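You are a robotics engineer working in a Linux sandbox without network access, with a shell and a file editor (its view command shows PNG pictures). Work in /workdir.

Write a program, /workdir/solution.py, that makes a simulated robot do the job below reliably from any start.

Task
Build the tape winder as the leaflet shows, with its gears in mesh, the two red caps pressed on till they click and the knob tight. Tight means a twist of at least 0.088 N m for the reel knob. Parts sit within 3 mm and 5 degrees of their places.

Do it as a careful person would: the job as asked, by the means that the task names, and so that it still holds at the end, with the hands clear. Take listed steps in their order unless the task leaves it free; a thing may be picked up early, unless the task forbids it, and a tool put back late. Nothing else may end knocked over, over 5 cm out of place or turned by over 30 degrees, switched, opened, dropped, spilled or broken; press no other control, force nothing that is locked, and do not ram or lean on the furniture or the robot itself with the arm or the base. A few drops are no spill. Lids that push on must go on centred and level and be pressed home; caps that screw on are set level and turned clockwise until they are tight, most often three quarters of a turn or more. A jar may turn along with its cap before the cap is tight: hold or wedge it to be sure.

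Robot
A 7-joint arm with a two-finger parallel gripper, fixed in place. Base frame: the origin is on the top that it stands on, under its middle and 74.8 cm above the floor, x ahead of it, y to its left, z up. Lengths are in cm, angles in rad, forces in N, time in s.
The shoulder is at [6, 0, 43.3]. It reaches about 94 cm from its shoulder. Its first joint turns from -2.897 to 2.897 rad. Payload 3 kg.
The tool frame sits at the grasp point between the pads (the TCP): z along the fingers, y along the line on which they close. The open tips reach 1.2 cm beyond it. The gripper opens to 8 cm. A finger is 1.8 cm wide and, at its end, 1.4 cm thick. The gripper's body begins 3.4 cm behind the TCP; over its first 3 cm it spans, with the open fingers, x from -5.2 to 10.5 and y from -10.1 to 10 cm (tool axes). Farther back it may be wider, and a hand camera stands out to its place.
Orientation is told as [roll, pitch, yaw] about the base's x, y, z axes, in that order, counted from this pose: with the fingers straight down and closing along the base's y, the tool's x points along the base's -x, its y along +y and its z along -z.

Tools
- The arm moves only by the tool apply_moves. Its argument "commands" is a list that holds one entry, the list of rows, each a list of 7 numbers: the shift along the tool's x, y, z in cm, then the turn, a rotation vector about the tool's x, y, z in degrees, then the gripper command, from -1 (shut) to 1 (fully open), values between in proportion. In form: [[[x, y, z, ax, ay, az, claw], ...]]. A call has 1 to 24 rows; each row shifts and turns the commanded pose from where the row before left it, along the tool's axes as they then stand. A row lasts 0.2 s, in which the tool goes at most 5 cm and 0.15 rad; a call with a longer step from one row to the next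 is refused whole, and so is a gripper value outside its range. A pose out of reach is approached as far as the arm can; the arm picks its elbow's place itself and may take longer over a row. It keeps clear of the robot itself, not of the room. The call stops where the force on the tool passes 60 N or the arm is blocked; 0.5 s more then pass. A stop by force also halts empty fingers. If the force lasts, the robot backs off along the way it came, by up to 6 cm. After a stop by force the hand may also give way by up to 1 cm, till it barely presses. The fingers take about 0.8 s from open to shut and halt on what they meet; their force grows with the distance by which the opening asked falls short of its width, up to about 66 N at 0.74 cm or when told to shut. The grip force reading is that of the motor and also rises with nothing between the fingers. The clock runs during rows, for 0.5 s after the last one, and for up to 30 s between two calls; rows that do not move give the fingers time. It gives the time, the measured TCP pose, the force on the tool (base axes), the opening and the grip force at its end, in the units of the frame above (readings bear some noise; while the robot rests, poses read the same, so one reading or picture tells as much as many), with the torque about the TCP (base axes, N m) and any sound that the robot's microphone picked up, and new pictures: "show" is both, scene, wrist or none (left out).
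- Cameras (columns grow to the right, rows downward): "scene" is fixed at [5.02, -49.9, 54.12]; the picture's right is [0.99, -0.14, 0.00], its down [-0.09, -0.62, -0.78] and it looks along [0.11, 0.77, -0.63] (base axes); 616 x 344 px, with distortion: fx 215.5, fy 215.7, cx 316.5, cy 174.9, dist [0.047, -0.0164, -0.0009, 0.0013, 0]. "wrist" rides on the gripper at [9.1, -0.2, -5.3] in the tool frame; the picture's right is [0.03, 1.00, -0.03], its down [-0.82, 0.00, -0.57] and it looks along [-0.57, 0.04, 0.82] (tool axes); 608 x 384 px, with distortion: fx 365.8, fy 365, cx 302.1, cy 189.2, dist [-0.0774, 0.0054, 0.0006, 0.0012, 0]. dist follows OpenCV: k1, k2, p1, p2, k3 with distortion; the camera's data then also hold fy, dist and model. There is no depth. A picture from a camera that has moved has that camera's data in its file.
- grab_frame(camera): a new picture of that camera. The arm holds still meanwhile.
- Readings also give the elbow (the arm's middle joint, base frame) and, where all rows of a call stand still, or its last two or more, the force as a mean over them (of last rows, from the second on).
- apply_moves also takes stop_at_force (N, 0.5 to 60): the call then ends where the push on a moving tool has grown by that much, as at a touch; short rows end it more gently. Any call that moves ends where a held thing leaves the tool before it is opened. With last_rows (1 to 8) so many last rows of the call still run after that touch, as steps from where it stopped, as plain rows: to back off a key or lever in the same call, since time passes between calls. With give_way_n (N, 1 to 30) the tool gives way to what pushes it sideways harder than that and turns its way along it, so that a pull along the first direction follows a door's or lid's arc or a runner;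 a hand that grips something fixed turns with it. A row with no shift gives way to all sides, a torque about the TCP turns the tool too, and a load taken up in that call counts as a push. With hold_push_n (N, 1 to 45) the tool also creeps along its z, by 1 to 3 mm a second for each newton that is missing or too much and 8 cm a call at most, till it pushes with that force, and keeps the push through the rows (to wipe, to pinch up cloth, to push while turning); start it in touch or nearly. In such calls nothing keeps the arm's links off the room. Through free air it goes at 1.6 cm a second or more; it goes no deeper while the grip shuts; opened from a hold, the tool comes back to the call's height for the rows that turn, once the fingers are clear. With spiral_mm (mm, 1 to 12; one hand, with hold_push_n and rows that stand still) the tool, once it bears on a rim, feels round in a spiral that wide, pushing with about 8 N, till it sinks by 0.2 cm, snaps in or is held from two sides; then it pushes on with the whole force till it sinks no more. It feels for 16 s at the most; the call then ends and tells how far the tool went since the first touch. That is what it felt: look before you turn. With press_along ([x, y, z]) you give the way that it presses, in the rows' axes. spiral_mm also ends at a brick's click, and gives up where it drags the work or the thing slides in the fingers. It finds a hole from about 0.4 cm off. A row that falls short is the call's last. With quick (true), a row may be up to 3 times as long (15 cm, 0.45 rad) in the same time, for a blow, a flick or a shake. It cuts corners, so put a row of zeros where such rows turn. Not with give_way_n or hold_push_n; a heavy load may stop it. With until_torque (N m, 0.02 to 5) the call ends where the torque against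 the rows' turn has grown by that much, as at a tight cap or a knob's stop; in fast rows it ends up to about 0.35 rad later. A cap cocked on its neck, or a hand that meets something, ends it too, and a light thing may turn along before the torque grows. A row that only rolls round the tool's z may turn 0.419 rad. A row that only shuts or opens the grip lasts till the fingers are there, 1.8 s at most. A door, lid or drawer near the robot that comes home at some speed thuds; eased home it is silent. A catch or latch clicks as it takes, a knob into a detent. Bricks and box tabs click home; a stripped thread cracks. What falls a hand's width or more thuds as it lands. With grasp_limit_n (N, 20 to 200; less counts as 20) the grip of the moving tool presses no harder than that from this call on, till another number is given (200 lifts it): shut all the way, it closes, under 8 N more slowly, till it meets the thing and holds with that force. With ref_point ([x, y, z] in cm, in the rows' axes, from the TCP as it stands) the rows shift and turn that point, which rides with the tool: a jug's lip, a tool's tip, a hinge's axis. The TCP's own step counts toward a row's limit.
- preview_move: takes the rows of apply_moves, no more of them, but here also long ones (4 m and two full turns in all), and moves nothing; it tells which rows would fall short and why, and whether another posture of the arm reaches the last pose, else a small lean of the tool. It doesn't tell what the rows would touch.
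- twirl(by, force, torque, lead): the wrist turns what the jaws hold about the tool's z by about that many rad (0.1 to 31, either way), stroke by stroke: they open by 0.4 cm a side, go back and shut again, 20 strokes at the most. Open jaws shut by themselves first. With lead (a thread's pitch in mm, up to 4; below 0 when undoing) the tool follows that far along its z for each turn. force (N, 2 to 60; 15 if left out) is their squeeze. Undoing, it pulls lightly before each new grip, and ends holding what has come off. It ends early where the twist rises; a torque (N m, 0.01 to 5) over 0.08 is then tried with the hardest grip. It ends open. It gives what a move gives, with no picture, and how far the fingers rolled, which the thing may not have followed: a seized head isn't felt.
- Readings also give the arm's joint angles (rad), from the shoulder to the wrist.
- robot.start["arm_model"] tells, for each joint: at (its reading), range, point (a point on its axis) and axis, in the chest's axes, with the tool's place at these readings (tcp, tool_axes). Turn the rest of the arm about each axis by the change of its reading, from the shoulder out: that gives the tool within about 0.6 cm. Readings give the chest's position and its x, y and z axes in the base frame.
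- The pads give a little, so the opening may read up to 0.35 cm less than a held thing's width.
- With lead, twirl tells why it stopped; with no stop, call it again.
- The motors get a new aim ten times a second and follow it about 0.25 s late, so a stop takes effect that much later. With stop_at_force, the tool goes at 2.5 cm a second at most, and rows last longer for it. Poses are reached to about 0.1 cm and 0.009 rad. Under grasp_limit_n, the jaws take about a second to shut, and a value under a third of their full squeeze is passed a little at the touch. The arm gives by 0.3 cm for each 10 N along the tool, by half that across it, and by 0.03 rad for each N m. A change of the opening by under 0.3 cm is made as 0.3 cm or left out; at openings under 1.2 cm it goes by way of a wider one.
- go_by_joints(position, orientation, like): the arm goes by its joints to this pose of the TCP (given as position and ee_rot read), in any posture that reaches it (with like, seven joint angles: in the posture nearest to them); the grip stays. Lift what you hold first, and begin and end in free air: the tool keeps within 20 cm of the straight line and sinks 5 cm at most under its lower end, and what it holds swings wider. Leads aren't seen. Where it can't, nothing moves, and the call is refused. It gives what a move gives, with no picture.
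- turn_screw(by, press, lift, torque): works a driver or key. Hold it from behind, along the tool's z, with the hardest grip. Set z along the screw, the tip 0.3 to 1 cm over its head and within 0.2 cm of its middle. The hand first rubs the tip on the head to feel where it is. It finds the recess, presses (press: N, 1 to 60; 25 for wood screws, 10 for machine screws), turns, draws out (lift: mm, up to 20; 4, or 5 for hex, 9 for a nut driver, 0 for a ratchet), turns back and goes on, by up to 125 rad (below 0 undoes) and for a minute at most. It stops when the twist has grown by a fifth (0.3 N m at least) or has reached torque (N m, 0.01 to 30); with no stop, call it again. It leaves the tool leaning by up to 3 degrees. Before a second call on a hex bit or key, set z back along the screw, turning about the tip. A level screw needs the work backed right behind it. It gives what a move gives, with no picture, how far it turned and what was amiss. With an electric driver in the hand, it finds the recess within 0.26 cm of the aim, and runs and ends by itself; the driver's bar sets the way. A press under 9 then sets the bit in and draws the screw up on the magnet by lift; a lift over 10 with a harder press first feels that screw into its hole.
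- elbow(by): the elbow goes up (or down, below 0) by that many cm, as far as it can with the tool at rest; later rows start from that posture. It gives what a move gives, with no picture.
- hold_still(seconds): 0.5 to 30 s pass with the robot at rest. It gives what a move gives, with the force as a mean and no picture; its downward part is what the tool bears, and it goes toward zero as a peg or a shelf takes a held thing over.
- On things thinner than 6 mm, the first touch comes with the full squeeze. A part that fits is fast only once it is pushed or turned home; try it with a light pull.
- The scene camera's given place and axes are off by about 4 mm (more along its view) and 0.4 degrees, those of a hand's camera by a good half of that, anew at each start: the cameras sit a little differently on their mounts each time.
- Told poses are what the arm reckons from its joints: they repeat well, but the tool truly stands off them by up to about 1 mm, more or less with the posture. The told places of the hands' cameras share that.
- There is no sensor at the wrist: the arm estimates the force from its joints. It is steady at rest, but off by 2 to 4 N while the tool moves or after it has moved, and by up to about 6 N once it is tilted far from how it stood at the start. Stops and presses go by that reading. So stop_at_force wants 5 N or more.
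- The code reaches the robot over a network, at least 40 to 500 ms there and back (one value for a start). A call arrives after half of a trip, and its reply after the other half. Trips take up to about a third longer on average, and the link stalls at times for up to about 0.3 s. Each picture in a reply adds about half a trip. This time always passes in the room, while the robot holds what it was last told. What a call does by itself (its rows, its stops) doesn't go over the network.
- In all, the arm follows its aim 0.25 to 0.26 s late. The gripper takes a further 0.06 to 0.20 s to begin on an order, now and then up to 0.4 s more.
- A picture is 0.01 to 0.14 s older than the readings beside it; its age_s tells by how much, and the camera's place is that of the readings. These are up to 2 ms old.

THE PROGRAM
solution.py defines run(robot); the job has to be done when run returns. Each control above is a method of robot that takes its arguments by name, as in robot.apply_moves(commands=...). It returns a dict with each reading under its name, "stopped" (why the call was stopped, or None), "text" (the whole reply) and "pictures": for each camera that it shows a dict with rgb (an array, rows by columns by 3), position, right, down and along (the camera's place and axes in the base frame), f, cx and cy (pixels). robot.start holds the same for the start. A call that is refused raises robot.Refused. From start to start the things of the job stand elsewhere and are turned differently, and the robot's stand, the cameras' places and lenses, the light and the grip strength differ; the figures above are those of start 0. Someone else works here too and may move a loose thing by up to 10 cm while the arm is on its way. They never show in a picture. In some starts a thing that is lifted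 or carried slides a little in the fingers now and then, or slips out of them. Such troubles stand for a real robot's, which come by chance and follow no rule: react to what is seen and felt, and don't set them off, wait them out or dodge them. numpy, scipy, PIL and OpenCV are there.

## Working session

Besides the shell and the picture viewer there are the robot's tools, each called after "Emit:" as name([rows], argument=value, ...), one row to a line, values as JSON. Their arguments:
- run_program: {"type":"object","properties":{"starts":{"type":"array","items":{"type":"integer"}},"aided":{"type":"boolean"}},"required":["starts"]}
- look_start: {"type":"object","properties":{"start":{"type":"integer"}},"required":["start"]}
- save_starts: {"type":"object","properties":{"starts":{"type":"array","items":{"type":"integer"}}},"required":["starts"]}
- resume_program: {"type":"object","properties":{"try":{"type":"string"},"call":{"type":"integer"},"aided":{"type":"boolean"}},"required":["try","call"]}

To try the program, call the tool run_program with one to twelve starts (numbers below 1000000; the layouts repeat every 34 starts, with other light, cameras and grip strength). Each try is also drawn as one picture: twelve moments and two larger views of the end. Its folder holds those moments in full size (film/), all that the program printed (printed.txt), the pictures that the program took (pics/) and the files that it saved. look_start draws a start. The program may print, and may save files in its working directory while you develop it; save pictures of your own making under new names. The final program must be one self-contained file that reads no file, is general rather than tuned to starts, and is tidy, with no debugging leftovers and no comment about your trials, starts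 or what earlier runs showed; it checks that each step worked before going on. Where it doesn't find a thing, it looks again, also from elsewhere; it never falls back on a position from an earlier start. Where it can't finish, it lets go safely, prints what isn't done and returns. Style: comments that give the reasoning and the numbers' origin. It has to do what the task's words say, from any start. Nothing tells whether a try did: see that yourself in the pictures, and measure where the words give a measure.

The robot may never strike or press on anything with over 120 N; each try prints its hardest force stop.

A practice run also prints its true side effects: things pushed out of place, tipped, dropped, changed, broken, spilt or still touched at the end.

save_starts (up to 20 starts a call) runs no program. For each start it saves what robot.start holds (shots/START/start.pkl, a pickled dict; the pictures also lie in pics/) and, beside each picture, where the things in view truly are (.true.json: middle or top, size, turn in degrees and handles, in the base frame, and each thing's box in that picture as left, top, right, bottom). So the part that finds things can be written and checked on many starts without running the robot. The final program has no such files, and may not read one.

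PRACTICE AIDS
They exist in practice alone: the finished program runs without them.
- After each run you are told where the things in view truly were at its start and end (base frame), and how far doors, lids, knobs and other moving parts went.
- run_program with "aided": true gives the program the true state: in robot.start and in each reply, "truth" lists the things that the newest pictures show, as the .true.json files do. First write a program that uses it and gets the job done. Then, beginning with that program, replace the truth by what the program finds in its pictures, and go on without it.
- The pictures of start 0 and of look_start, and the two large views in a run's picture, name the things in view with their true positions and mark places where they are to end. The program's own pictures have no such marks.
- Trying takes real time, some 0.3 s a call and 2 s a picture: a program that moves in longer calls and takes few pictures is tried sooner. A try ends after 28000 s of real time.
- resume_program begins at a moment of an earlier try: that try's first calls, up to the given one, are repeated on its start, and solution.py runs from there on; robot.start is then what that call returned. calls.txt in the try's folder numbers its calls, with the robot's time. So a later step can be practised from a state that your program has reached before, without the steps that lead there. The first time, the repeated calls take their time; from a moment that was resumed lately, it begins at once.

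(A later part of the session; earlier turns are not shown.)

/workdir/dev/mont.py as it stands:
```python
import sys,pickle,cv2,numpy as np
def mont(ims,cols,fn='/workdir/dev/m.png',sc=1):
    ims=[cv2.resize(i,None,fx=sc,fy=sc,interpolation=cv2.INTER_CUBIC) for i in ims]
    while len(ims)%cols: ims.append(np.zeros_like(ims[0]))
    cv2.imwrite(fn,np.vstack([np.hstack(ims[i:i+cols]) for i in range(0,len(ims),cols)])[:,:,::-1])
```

```bash
cd /workdir/runs; grep -v stock 012_start0/log.txt | cut -c1-200; echo; grep -v stock 012_start6/log.txt | cut -c1-200
```

```text
[25] base [51.54 20.19  0.08] 14.236 0.956 [0.6  0.66 0.63 0.62 0.63 0.65 0.62 0.66 0.66 0.67 0.63 0.64]
[25] leaflet 0.257 [ 4.24 13.73 -0.82]
[25] large gear
[30]   close 0.748 [52.66  1.14  1.69] [ 0.04  0.   -0.03] 0.096 lean 0
[36]   grip [ 0.    0.   -0.04] -0.048 [-1.7 -0.1 -0.1]
[36]   mount gaps [0.7  2.65 3.19]
[46]   held 0.652 [-0.03 -0.   -0.04] [-0.06  0.25  0.1 ] 1.290
[46]   base [-0.01  0.02 -0.01] [-0.03 -0.02 -0.03] [0.7  0.54]
[47]   over [ 0.02 -0.02  0.66]
[48]   over [0.01 0.02 0.21]
[50]    ! apply_moves None stopped in row 6: the force on the tool changed by as much as was asked; the commanded pose now lies on the row's line, as far along as the tool got False
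[50]   down False [0.05 0.04 0.03] [-1.8  1.2  0.9] 1.290
[53]   check 0.715 [0.   0.02 0.01] 0.178
[53] reel gear
[60]   close 0.604 [66.76 23.    1.95] [ 0.07  0.02 -0.04] 0.048 lean 0
[66]   grip [-0.01  0.01  0.03] -0.018 [-1.5  1.3 -0.1]
[66]   mount gaps [0.71 2.63 1.21]
[72]   held 0.593 [-0.01  0.01 -0.01] [ 0.25  0.33 -0.23] 1.320
[72]   base [ 0.05  0.01 -0.07] [-0.01 -0.12 -0.15] [0.62 0.64]
[72]   gear 0.264 [0.   0.77]
[73]   over [-0.    0.05  0.57]
[74]   over [-0.03 -0.02  0.12]
[75]   over [ 0.07 -0.01  0.58]
[76]   over [-0.04  0.03  0.16]
[77]   over [ 0.07 -0.    0.46]
[78]   over [-0.02 -0.01  0.2 ]
[80]    ! apply_moves None stopped in row 19: the force on the tool changed by as much as was asked; the commanded pose now lies on the row's line, as far along as the tool got False
[80]   down False [0.03 0.04 0.01] [-1.4  0.5 -0.2] 1.320
[83]   check 0.551 [0.   0.02 0.05] 0.451
[83] idler gear
[90]   close 0.759 [40.94 -0.16  0.53] [ 0.01  0.01 -0.02] 0.130 lean 0
[96]   grip [ 0.01 -0.    0.03] -0.079 [-1.7  0.9 -0.3]
[96]   mount gaps [0.71 0.33 0.38]
[109]   held 0.751 [-0.01  0.02 -0.02] [ 0.03 -0.2  -0.01] 3.170
[109]   base [ 0.    0.02 -0.01] [ 0.09  0.05 -0.1 ] [0.6  0.47]
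[109]   gear 0.157 [0.03 0.72]
[109]   gear -0.217 [0.52 0.45]
[110]   over [0.04 0.02 0.57]
[111]   over [-0.   -0.07  0.15]
[112]   over [0.03 0.06 0.48]
[113]   over [ 0.03 -0.03  0.22]
[114]   over [0.02 0.02 0.43]
[115]   over [ 0.04 -0.    0.18]
[116]    ! apply_moves None stopped in row 14: the force on the tool changed by as much as was asked; the commanded pose now lies on the row's line, as far along as the tool got False
[116]   down False [ 0.02 -0.    0.07] [-0.6  1.  -0.3] 3.170
[119]   check 0.752 [0.   0.01 0.01] 0.272
[119] red cap
[124]   close 0.791 [48.87  5.87  0.59] [-0.   -0.   -0.01] 0.079 lean 0
[130]   grip [-0.02 -0.    0.05] -0.083 [-1.8  0.9  0.7]
[130]   mount gaps [0.17 1.31 0.48]
[143]   held 0.447 [-0.03  0.04 -0.06] [ 0.01 -0.36  0.01] 1.350
[143]   base [0.03 0.02 0.01] [ 0.06 -0.08 -0.26] [0.43 0.48]
[143]   gear 0.280 [0.75 0.71]
[143]   gear -0.236 [0.47 0.6 ]
[144]   over [-0.04 -0.05  0.68]
[145]   over [0.01 0.04 0.18]
[146]   over [0.01 0.04 0.41]
[147]   over [-0.01  0.03  0.22]
[148]    ! apply_moves None stopped in row 7: the force on the tool changed by as much as was asked; the commanded pose now lies on the row's line, as far along as the tool got False
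[148]   down False [0.04 0.04 0.2 ] [-1.9  0.1  1. ] 1.350
[153]    ! apply_moves None stopped in row 7: the force on the tool changed by as much as was asked; the commanded pose now lies on the row's line, as far along as the tool got False
[153]   press [0.05 0.01 0.28] [-2.5  0.8  1.6] []
[154]   press [0.05 0.01 0.27] [-3.9  0.2  5.9] []
[155]   press [0.05 0.02 0.25] [-5.9 -0.7 11.3] []
[156]   press [0.05 0.03 0.23] [-5.5 -1.4 15.8] []
[157]    ! apply_moves snap None False
[157]   press [0.05 0.04 0.18] [-8.2 -1.6 19.5] ['snap']
[159]   check 0.735 [-0.   -0.    0.01] 0.256
[159] guide roller
[166]   close 0.621 [77.47 11.8   1.1 ] [ 0.06  0.05 -0.01] 0.151 lean 0
[172]   grip [ 0.03 -0.01 -0.03] -0.022 [-1.5  0.8 -0.7]
[172]   mount gaps [0.86 2.49 2.17]
[178]   held 0.638 [0.05 0.02 0.02] [ 0.03 -0.36  0.02] 2.080
[178]   base [ 0.07  0.03 -0.09] [-0.1  -0.07  0.06] [0.43 0.44]
[178]   gear -0.041 [0. 0.]
[178]   gear -0.530 [0.   0.58]
[179]   over [-0.   -0.03  0.52]
[180]   over [-0.03 -0.    0.25]
[181]    ! apply_moves None stopped in row 5: the force on the tool changed by as much as was asked; the commanded pose now lies on the row's line, as far along as the tool got False
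[181]   down False [-0.02 -0.    2.49] [-1.2  1.7 -1.6] 2.050
[183]    ! apply_moves None stopped in row 4: the force on the tool changed by as much as was asked; the commanded pose now lies on the row's line, as far along as the tool got False
[183]   down False [-0.04  0.01  2.52] [-1.6 -0.6 -0.2] 2.050
[185]    ! apply_moves None stopped in row 5: the force on the tool changed by as much as was asked; the commanded pose now lies on the row's line, as far along as the tool got False
[185]   down False [-0.01 -0.01  2.53] [-2.4  0.3 -0.1] 2.050
[187]    ! apply_moves None stopped in row 5: the force on the tool changed by as much as was asked; the commanded pose now lies on the row's line, as far along as the tool got False
[187]   down False [ 0.   -0.    2.54] [-1.9  0.6 -0.2] 2.050
[189]    ! apply_moves None stopped in row 20: the force on the tool changed by as much as was asked; the commanded pose now lies on the row's line, as far along as the tool got False
[189]   down False [-0.06  0.01  0.05] [-2.9 -0.3  0.3] 2.050
[192]   check 0.639 [-0.01  0.01  0.11] 1.031
[192] crank
[199]   close 0.576 [35.35 18.25  1.66] [-0.04 -0.01 -0.09] 0.465 lean 0.400
[205]   grip [-0.05 -0.02 -0.03] -0.100 [-2.6  1.2 -0.3]
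[216]   close 0.573 [43.07  4.58  1.64] [ 0.02  0.02 -0.03] 0.525 lean 0
[222]   grip [0.02 0.01 0.03] -0.100 [-1.5  1.5 -0.9]
[222]   mount gaps [0.72 2.61 3.14]
[228]   held 0.391 [-0.03  0.04 -0.01] [-0.13  0.37 -0.06] 2.480
[228]   base [ 0.07  0.01 -0.12] [-0.02 -0.1  -0.07] [0.54 0.53]
[228]   gear 0.035 [0.62 0.7 ]
[228]   gear -0.225 [0.6 0. ]
[229]   over [0.01 0.05 0.61]
[230]   over [-0.03  0.06  0.2 ]
[231]   over [-0.05 -0.08  0.44]
[232]   over [0.01 0.04 0.17]
[233]   over [-0.02 -0.01  0.47]
[234]   over [-0.02 -0.01  0.24]
[235]    ! apply_moves None stopped in row 14: the force on the tool changed by as much as was asked; the commanded pose now lies on the row's line, as far along as the tool got False
[235]   down False [ 0.04 -0.01  0.05] [-2.3  1.2  0.8] 2.480
[238]   check 0.414 [-0.   -0.04  0.24] 3.438
[238] red cap
[245]   close 0.703 [22.73 14.69  0.52] [-0.05 -0.02 -0.05] 0.201 lean -0.200
[251]   grip [-0.01  0.03 -0.02] -0.083 [-0.8  0.3  0.7]
[252] REFUSED go_by_joints it found no way there; nothing moved
[253] REFUSED go_by_joints it found no way there; nothing moved
[254] REFUSED go_by_joints it found no way there; nothing moved
[254] REFUSED go_by_joints it found no way there; nothing moved
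[254] REFUSED go_by_joints it found no way there; nothing moved
[254] REFUSED go_by_joints it found no way there; nothing moved
[254] REFUSED go_by_joints it found no way there; nothing moved
[254] REFUSED go_by_joints it found no way there; nothing moved
[254] REFUSED go_by_joints it found no way there; nothing moved
[254] REFUSED go_by_joints it found no way there; nothing moved
[254] REFUSED go_by_joints it found no way there; nothing moved
[254] REFUSED go_by_joints it found no way there; nothing moved
[254] REFUSED go_by_joints it found no way there; nothing moved
[254] REFUSED go_by_joints it found no way there; nothing moved
[254] REFUSED go_by_joints it found no way there; nothing moved
[254] REFUSED go_by_joints it found no way there; nothing moved
[254] REFUSED go_by_joints it found no way there; nothing moved
[254] REFUSED go_by_joints it found no way there; nothing moved
[254] REFUSED go_by_joints it found no way there; nothing moved
[254] REFUSED go_by_joints it found no way there; nothing moved
[254] REFUSED go_by_joints it found no way there; nothing moved
[254] REFUSED go_by_joints it found no way there; nothing moved
[254] REFUSED go_by_joints it found no way there; nothing moved
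[254] REFUSED go_by_joints it found no way there; nothing moved
[254] REFUSED go_by_joints it found no way there; nothing moved
[254] REFUSED go_by_joints it found no way there; nothing moved
[254] REFUSED go_by_joints it found no way there; nothing moved
[254] REFUSED go_by_joints it found no way there; nothing moved
[254] REFUSED go_by_joints it found no way there; nothing moved
[254] REFUSED go_by_joints it found no way there; nothing moved
[254] REFUSED go_by_joints it found no way there; nothing moved
[254] REFUSED go_by_joints it found no way there; nothing moved
[254] REFUSED go_by_joints it found no way there; nothing moved
[254] REFUSED go_by_joints it found no way there; nothing moved
[254] REFUSED go_by_joints it found no way there; nothing moved
[254] REFUSED go_by_joints it found no way there; nothing moved
[254] REFUSED go_by_joints it found no way there; nothing moved
[254] REFUSED go_by_joints it found no way there; nothing moved
[254] REFUSED go_by_joints it found no way there; nothing moved
[254] REFUSED go_by_joints it found no way there; nothing moved
[254] REFUSED go_by_joints it found no way there; nothing moved
[254] REFUSED go_by_joints it found no way there; nothing moved
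[254] REFUSED go_by_joints it found no way there; nothing moved
[254] REFUSED go_by_joints it found no way there; nothing moved
[254] REFUSED go_by_joints it found no way there; nothing moved
[254] REFUSED go_by_joints it found no way there; nothing moved
[254] REFUSED go_by_joints it found no way there; nothing moved
[254] REFUSED go_by_joints it found no way there; nothing moved
[254] REFUSED go_by_joints it found no way there; nothing moved
[254] REFUSED go_by_joints it found no way there; nothing moved
[254] REFUSED go_by_joints it found no way there; nothing moved
[254] REFUSED go_by_joints it found no way there; nothing moved
[254] REFUSED go_by_joints it found no way there; nothing moved
[254] REFUSED go_by_joints it found no way there; nothing moved
[254] REFUSED go_by_joints it found no way there; nothing moved
[254] REFUSED go_by_joints it found no way there; nothing moved
[254] REFUSED go_by_joints it found no way there; nothing moved
[254] REFUSED go_by_joints it found no way there; nothing moved
[254] REFUSED go_by_joints it found no way there; nothing moved
[254] REFUSED go_by_joints it found no way there; nothing moved
[254] REFUSED go_by_joints it found no way there; nothing moved
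[254] REFUSED go_by_joints it found no way there; nothing moved
[254] REFUSED go_by_joints it found no way there; nothing moved
[254] REFUSED go_by_joints it found no way there; nothing moved
[254] REFUSED go_by_joints it found no way there; nothing moved
[254] REFUSED go_by_joints it found no way there; nothing moved
[254] REFUSED go_by_joints it found no way there; nothing moved
[254] REFUSED go_by_joints it found no way there; nothing moved
[254] REFUSED go_by_joints it found no way there; nothing moved
[254] REFUSED go_by_joints it found no way there; nothing moved
[254] REFUSED go_by_joints it found no way there; nothing moved
[254] REFUSED go_by_joints it found no way there; nothing moved
[254] REFUSED go_by_joints it found no way there; nothing moved
[254] real 651.206 cpu 45.282

[26] base [53.78 15.08  0.54] 1.324 1.075 [0.59 0.63 0.49 0.56 0.54 0.61 0.57 0.58 0.63 0.57 0.63 0.62]
[26] leaflet 0.244 [ 2.85 19.01 -0.82]
[26] large gear
[31]   close 0.000 [37.39 17.33  2.32] [ 0.13 -0.17 -0.08] 0.060 lean 0
[33] large gear
[52]   close 0.636 [30.75 19.13  2.31] [-0.    0.04 -0.06] 0.238 lean 0
[58]   grip [0.01 0.01 0.02] -0.025 [ 0.  -0.3  2.9]
[58]   mount gaps [0.76 2.94 2.94]
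[65]   held 0.639 [ 0.02  0.   -0.04] [ 0.03  0.14 -0.  ] 1.480
[65]   base [ 0.06 -0.01 -0.07] [-0.06 -0.15 -0.07] [0.67 0.43]
[66]   over [ 0.02 -0.03  0.57]
[67]   over [ 0.06 -0.01  0.27]
[68]   over [-0.06 -0.    0.42]
[69]   over [ 0.04 -0.03  0.18]
[70]   over [-0.01  0.01  0.41]
[71]   over [0.03 0.01 0.24]
[73]    ! apply_moves None stopped in row 9: the force on the tool changed by as much as was asked; the commanded pose now lies on the row's line, as far along as the tool got False
[73]   down False [0.   0.01 0.07] [-0.9 -1.5  1.5] 1.480
[76]   check 0.649 [-0.01  0.01  0.08] 0.100
[76] reel gear
[83]   close 0.539 [68.79 11.92  2.67] [-0.01 -0.01 -0.02] 0.140 lean 0
[89]   grip [-0.07  0.02  0.01] -0.025 [-1.4 -2.3  2.1]
[89]   mount gaps [0.76 2.99 0.8 ]
[95]   held 0.539 [-0.1  -0.03  0.05] [ 0.08  0.55 -0.13] 1.480
[95]   base [ 0.04 -0.02 -0.03] [-0.06 -0.16  0.02] [0.61 0.65]
[95]   gear -0.141 [0.   0.87]
[96]   over [-0.01  0.07  0.52]
[97]   over [ 0.03 -0.05  0.21]
[98]   over [-0.1  -0.02  0.44]
[99]   over [ 0.06 -0.01  0.24]
[100]   over [-0.05  0.04  0.44]
[101]   over [ 0.03 -0.06  0.22]
[103]    ! apply_moves None stopped in row 24: the force on the tool changed by as much as was asked; the commanded pose now lies on the row's line, as far along as the tool got False
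[103]   down False [ 0.1   0.   -0.05] [-0.7 -2.4  1.3] 1.480
[106]   check 0.517 [0.01 0.   0.03] 0.399
[106] idler gear
[113]   close 0.755 [38.16  1.44  1.02] [ 0.02 -0.01 -0.04] 0.124 lean 0
[119]   grip [ 0.    0.05 -0.01] -0.066 [0.5 1.2 0.5]
[119]   mount gaps [1.02 0.4  0.21]
[130]   held 0.691 [ 0.02  0.02 -0.06] [ 0.08 -0.12  0.04] 3.590
[130]   base [ 0.04  0.01 -0.03] [ 0.07 -0.15 -0.04] [0.59 0.5 ]
[130]   gear -0.087 [0.   0.65]
[130]   gear -0.086 [0.48 0.58]
[131]   over [ 0.03 -0.04  0.65]
[132]   over [-0.09  0.02  0.14]
[133]   over [ 0.03 -0.01  0.45]
[134]   over [ 0.01 -0.01  0.21]
[135]    ! apply_moves None stopped in row 12: the force on the tool changed by as much as was asked; the commanded pose now lies on the row's line, as far along as the tool got False
[135]   down False [-0.02 -0.    0.88] [ 0.6 -0.4  1.9] 3.590
[137]    ! apply_moves None stopped in row 5: the force on the tool changed by as much as was asked; the commanded pose now lies on the row's line, as far along as the tool got False
[137]   down False [ 0.03 -0.01  0.9 ] [-0.1 -0.5  0.5] 3.590
[139]    ! apply_moves None stopped in row 5: the force on the tool changed by as much as was asked; the commanded pose now lies on the row's line, as far along as the tool got False
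[139]   down False [ 0.02 -0.03  0.88] [ 0.7 -1.9  2.1] 3.590
[141]    ! apply_moves None stopped in row 5: the force on the tool changed by as much as was asked; the commanded pose now lies on the row's line, as far along as the tool got False
[141]   down False [0.05 0.01 0.93] [-0.7 -2.4 -0.4] 3.590
[143]    ! apply_moves None stopped in row 5: the force on the tool changed by as much as was asked; the commanded pose now lies on the row's line, as far along as the tool got False
[143]   down False [-0.03  0.04  0.88] [ 0.3 -0.1  3.3] 3.590
[145]    ! apply_moves None stopped in row 5: the force on the tool changed by as much as was asked; the commanded pose now lies on the row's line, as far along as the tool got False
[145]   down False [ 0.03 -0.01  0.88] [-1.1 -1.5  1.4] 3.590
[147]    ! apply_moves None stopped in row 6: the force on the tool changed by as much as was asked; the commanded pose now lies on the row's line, as far along as the tool got False
[147]   down False [-0.03  0.01  0.91] [ 1.3 -1.6  2.1] 3.590
[149]    ! apply_moves None stopped in row 4: the force on the tool changed by as much as was asked; the commanded pose now lies on the row's line, as far along as the tool got False
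[149]   down False [-0.04 -0.04  0.93] [-0.4 -1.   0.5] 3.590
[151]    ! apply_moves None stopped in row 4: the force on the tool changed by as much as was asked; the commanded pose now lies on the row's line, as far along as the tool got False
[151]   down False [ 0.03 -0.    0.95] [-1.6 -1.2 -1. ] 3.590
[153]    ! apply_moves None stopped in row 6: the force on the tool changed by as much as was asked; the commanded pose now lies on the row's line, as far along as the tool got False
[153]   down False [-0.03  0.03  0.9 ] [-1.3 -1.7  1.7] 3.590
[155]    ! apply_moves None stopped in row 4: the force on the tool changed by as much as was asked; the commanded pose now lies on the row's line, as far along as the tool got False
[155]   down False [ 0.04 -0.04  0.87] [ 0.3  0.1 -1.1] 3.590
[157]    ! apply_moves None stopped in row 5: the force on the tool changed by as much as was asked; the commanded pose now lies on the row's line, as far along as the tool got False
[157]   down False [0.02 0.04 0.92] [-1.  -2.3  0.1] 3.590
[159]    ! apply_moves None stopped in row 5: the force on the tool changed by as much as was asked; the commanded pose now lies on the row's line, as far along as the tool got False
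[159]   down False [-0.01 -0.02  0.91] [-1.6  0.6  0. ] 3.590
[161]    ! apply_moves None stopped in row 4: the force on the tool changed by as much as was asked; the commanded pose now lies on the row's line, as far along as the tool got False
[161]   down False [ 0.02 -0.01  0.9 ] [-0.8 -1.3  2.3] 3.590
[163]    ! apply_moves None stopped in row 3: the force on the tool changed by as much as was asked; the commanded pose now lies on the row's line, as far along as the tool got False
[163]   down False [-0.01  0.1   1.11] [-1.3 -1.1  1.2] 3.590
[163] real 425.896 cpu 53.278
```

```bash
cd /workdir/dev; cat > ov.py <<'E'
import sys,glob,cv2
from mont import mont
r=sys.argv[1]; F=sorted(glob.glob(f'/workdir/runs/{r}/o*.png')); print(len(F))
sel=[F[int(a)] for a in sys.argv[2:]]
mont([cv2.imread(f)[...,::-1] for f in sel],2 if len(sel)<5 else 3,sc=1.3 if len(sel)<5 else 1)
E
python3 ov.py 012_start6 0 -3 -2 -1; ls ../runs/012_start6/film
```

```text
16
00_0s.png
01_20s.png
02_32s.png
03_66s.png
04_85s.png
05_110s.png
06_131s.png
07_149s.png
08_175s.png
09_209s.png
10_233s.png
11_266s.png
```

View /workdir/dev/m.png

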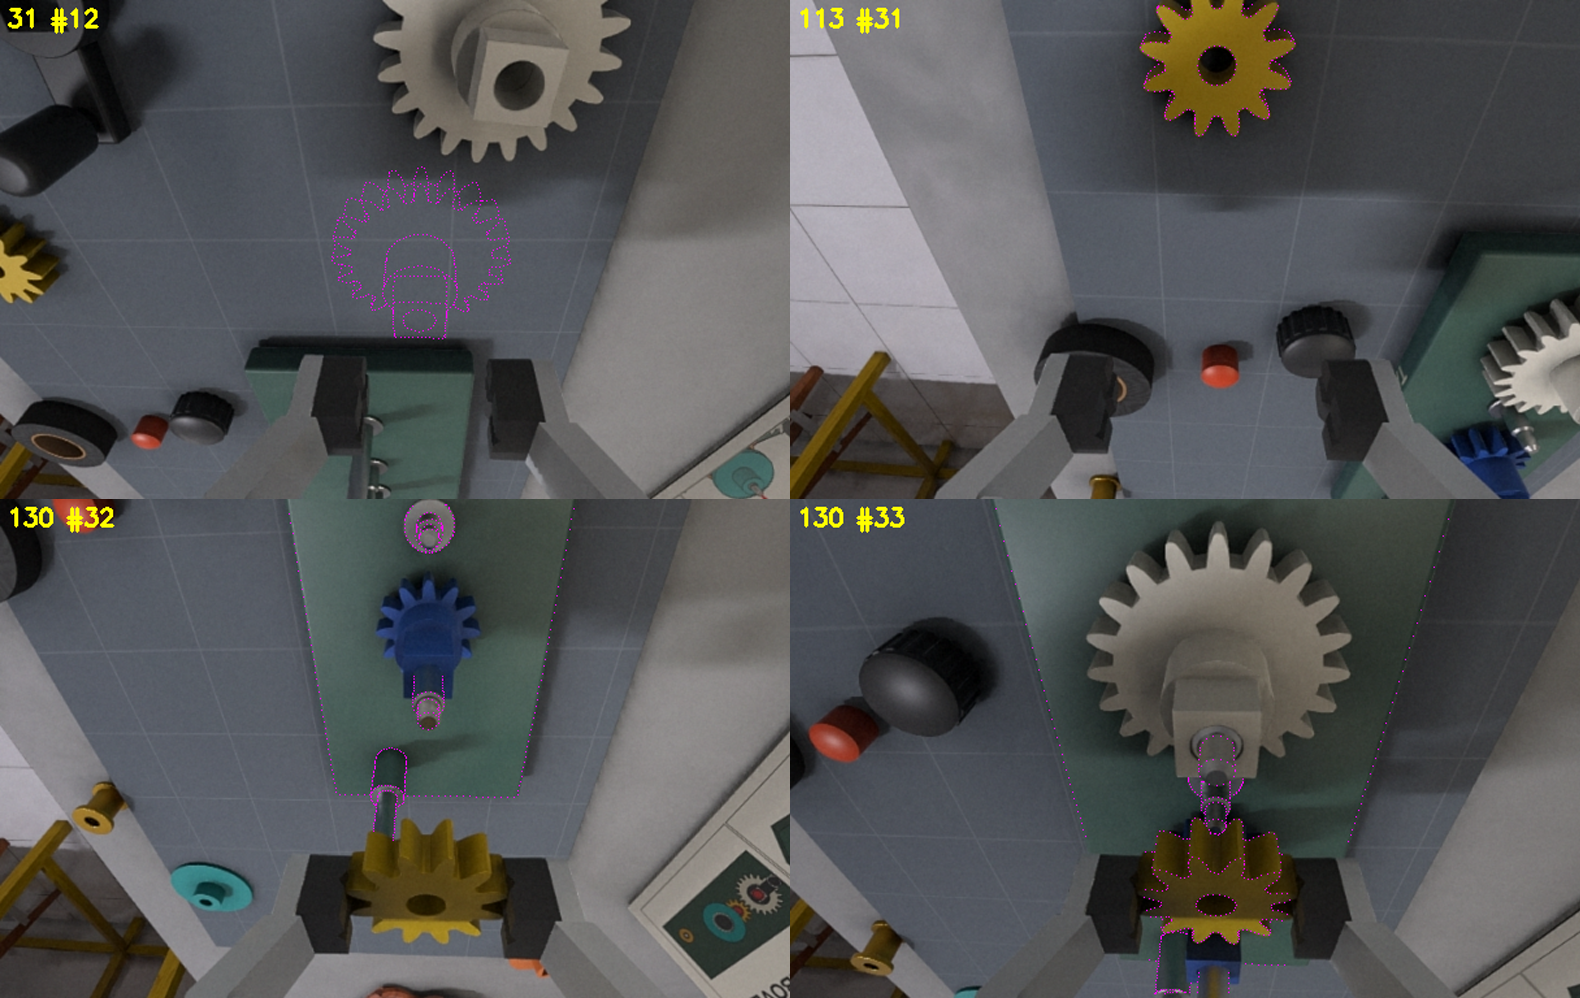

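View /workdir/runs/012_start6/film.png

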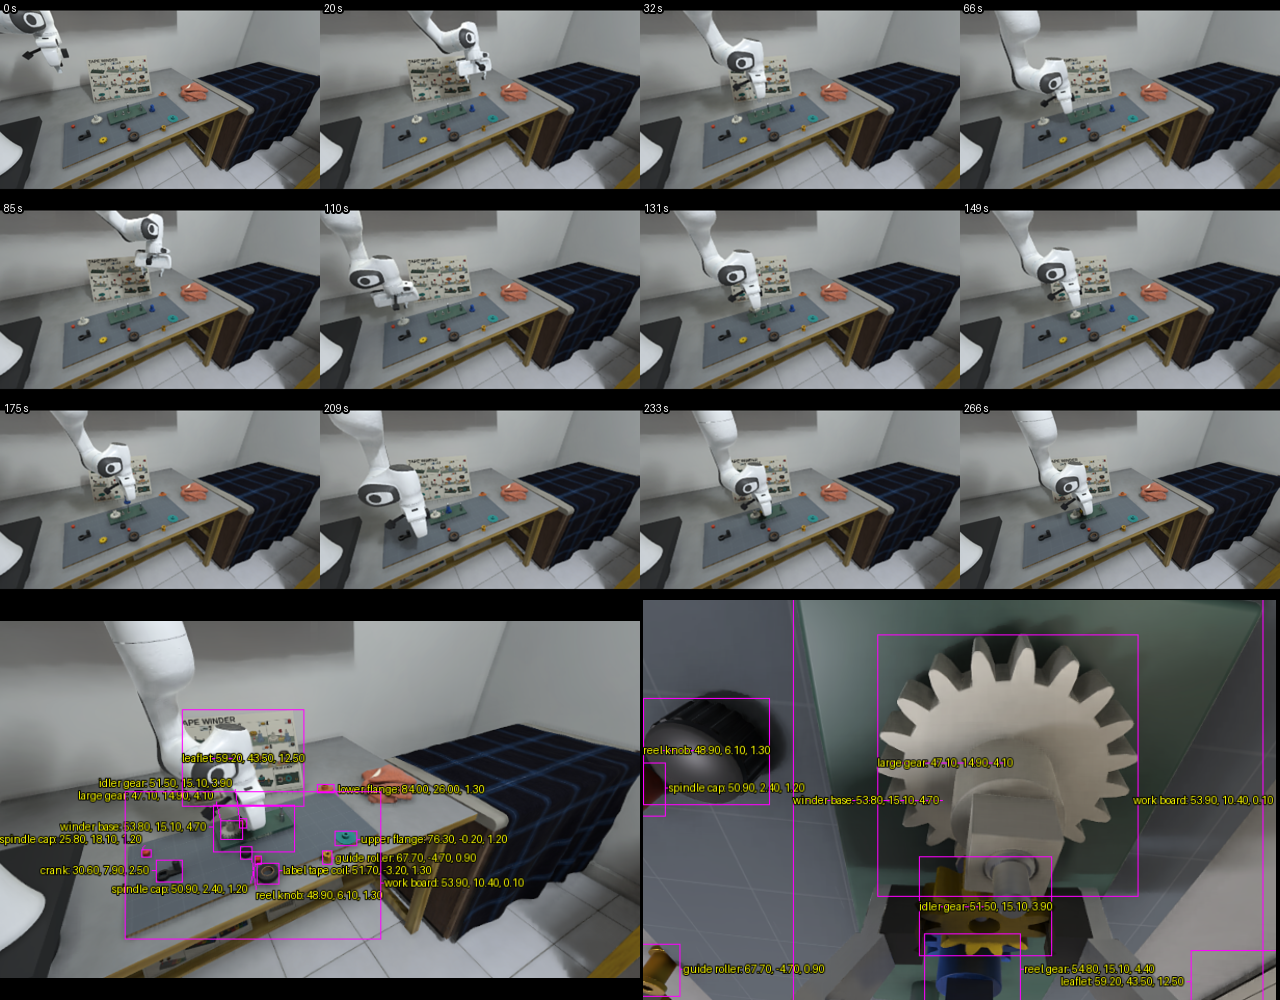

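```bash
cd /workdir; ls; ls src dev runs; wc -l src/*.py; cat dev/build.sh; cat dev/debug.py
```

```text
dev
pics
runs
shots
solution.py
src
start0
dev:
base0.py
build.sh
calib.pkl
collect.py
debug.py
exp1.py
findbase.py
layouts.pkl
lib.py
m.png
m1.png
m2.png
m_base.py
m_leaf.py
m_parts.py
metro.py
mont.py
mount0.pkl
o0.txt
o1.txt
ov.py
probe.py
room.py
room2.py
survey.py
survey2.py
t1.py
t2.py
t3.py
t4.py
t4b.py
t5.py
t6.py
vis.py

runs:
002_start1
004_start0
005_start0
006_start0
007_start0
008_start1
008_start2
009_start18
010_start18
011_start10
011_start12
011_start18
011_start2
011_start22
011_start23
011_start3
011_start4
011_start5
011_start6
012_start0
012_start6

src:
a_geometry.py
b_shapes.py
c_fit.py
d_find.py
e_arm.py
f_room.py
g_parts.py
h_job.py
  132 src/a_geometry.py
  272 src/b_shapes.py
   91 src/c_fit.py
  152 src/d_find.py
  115 src/e_arm.py
  203 src/f_room.py
   83 src/g_parts.py
  331 src/h_job.py
 1379 total
#!/bin/bash
cd /workdir; cat src/[a-z]_*.py "$@" > solution.py; python3 -c "import ast;ast.parse(open('solution.py').read())" && wc -l solution.py


import pickle, time
SHOTS=[]; TILES=[]; CALLS=[0]; LOG=open('log.txt','w')
np.set_printoptions(precision=2,suppress=True,linewidth=200)
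def log(*a):
    print('[%d]'%CALLS[0],*['%.3f'%x if isinstance(x,(float,np.floating)) else np.array(x) if isinstance(x,list) else x for x in a],file=LOG,flush=True)
def show(views,things,others=()):
    for v in views:
        im=v.rgb.copy()
        for t in things:
            for x,y in v.project(t.seen_edges(v,[o for o in others if o is not t])[0]): im[int(round(y)),int(round(x))]=(255,0,255)
        cv2.putText(im,'%d #%d'%(CALLS[0],getattr(v,'number',-1)),(5,20),0,.6,(255,255,0),2)
        cv2.imwrite('o%03d.png'%len(TILES),im[...,::-1]); TILES.append(1)
class Spy:
    def __init__(s,r): s.r=r; s.start=r.start; s.Refused=r.Refused
    def __getattr__(s,n):
        def f(**k):
            try: o=getattr(s.r,n)(**k)
            except s.Refused as e: log('REFUSED',n,e); raise
            CALLS[0]+=1; s.last=o
            if o.get('heard') or (o.get('stopped') and 'stop_at_force' not in k) or 'out of reach' in o['text'] or (o.get('stopped') and 'grown' not in o['stopped'] and 'touch' not in o['stopped']): log('   !',n,o.get('heard'),o.get('stopped'),'out of reach' in o['text'])
            return o
        return f
_look=Arm.look
def look(self):
    v=_look(self); o=self.robot.last; v.number=len(SHOTS)
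    SHOTS.append(dict(o['pictures']['wrist'],tool=(self.pose.R,self.pose.p),w=self.opening,truth=o.get('truth'),tag=CALLS[0]))
    return v
Arm.look=look
_run=run
def run(robot):
    t=time.time()
    try: _run(Spy(robot))
    finally:
        for s in SHOTS: s['rgb']=cv2.imencode('.png',s['rgb'])[1]
        pickle.dump(SHOTS,open('shots.pkl','wb')); log('real',time.time()-t,'cpu',time.process_time())
```

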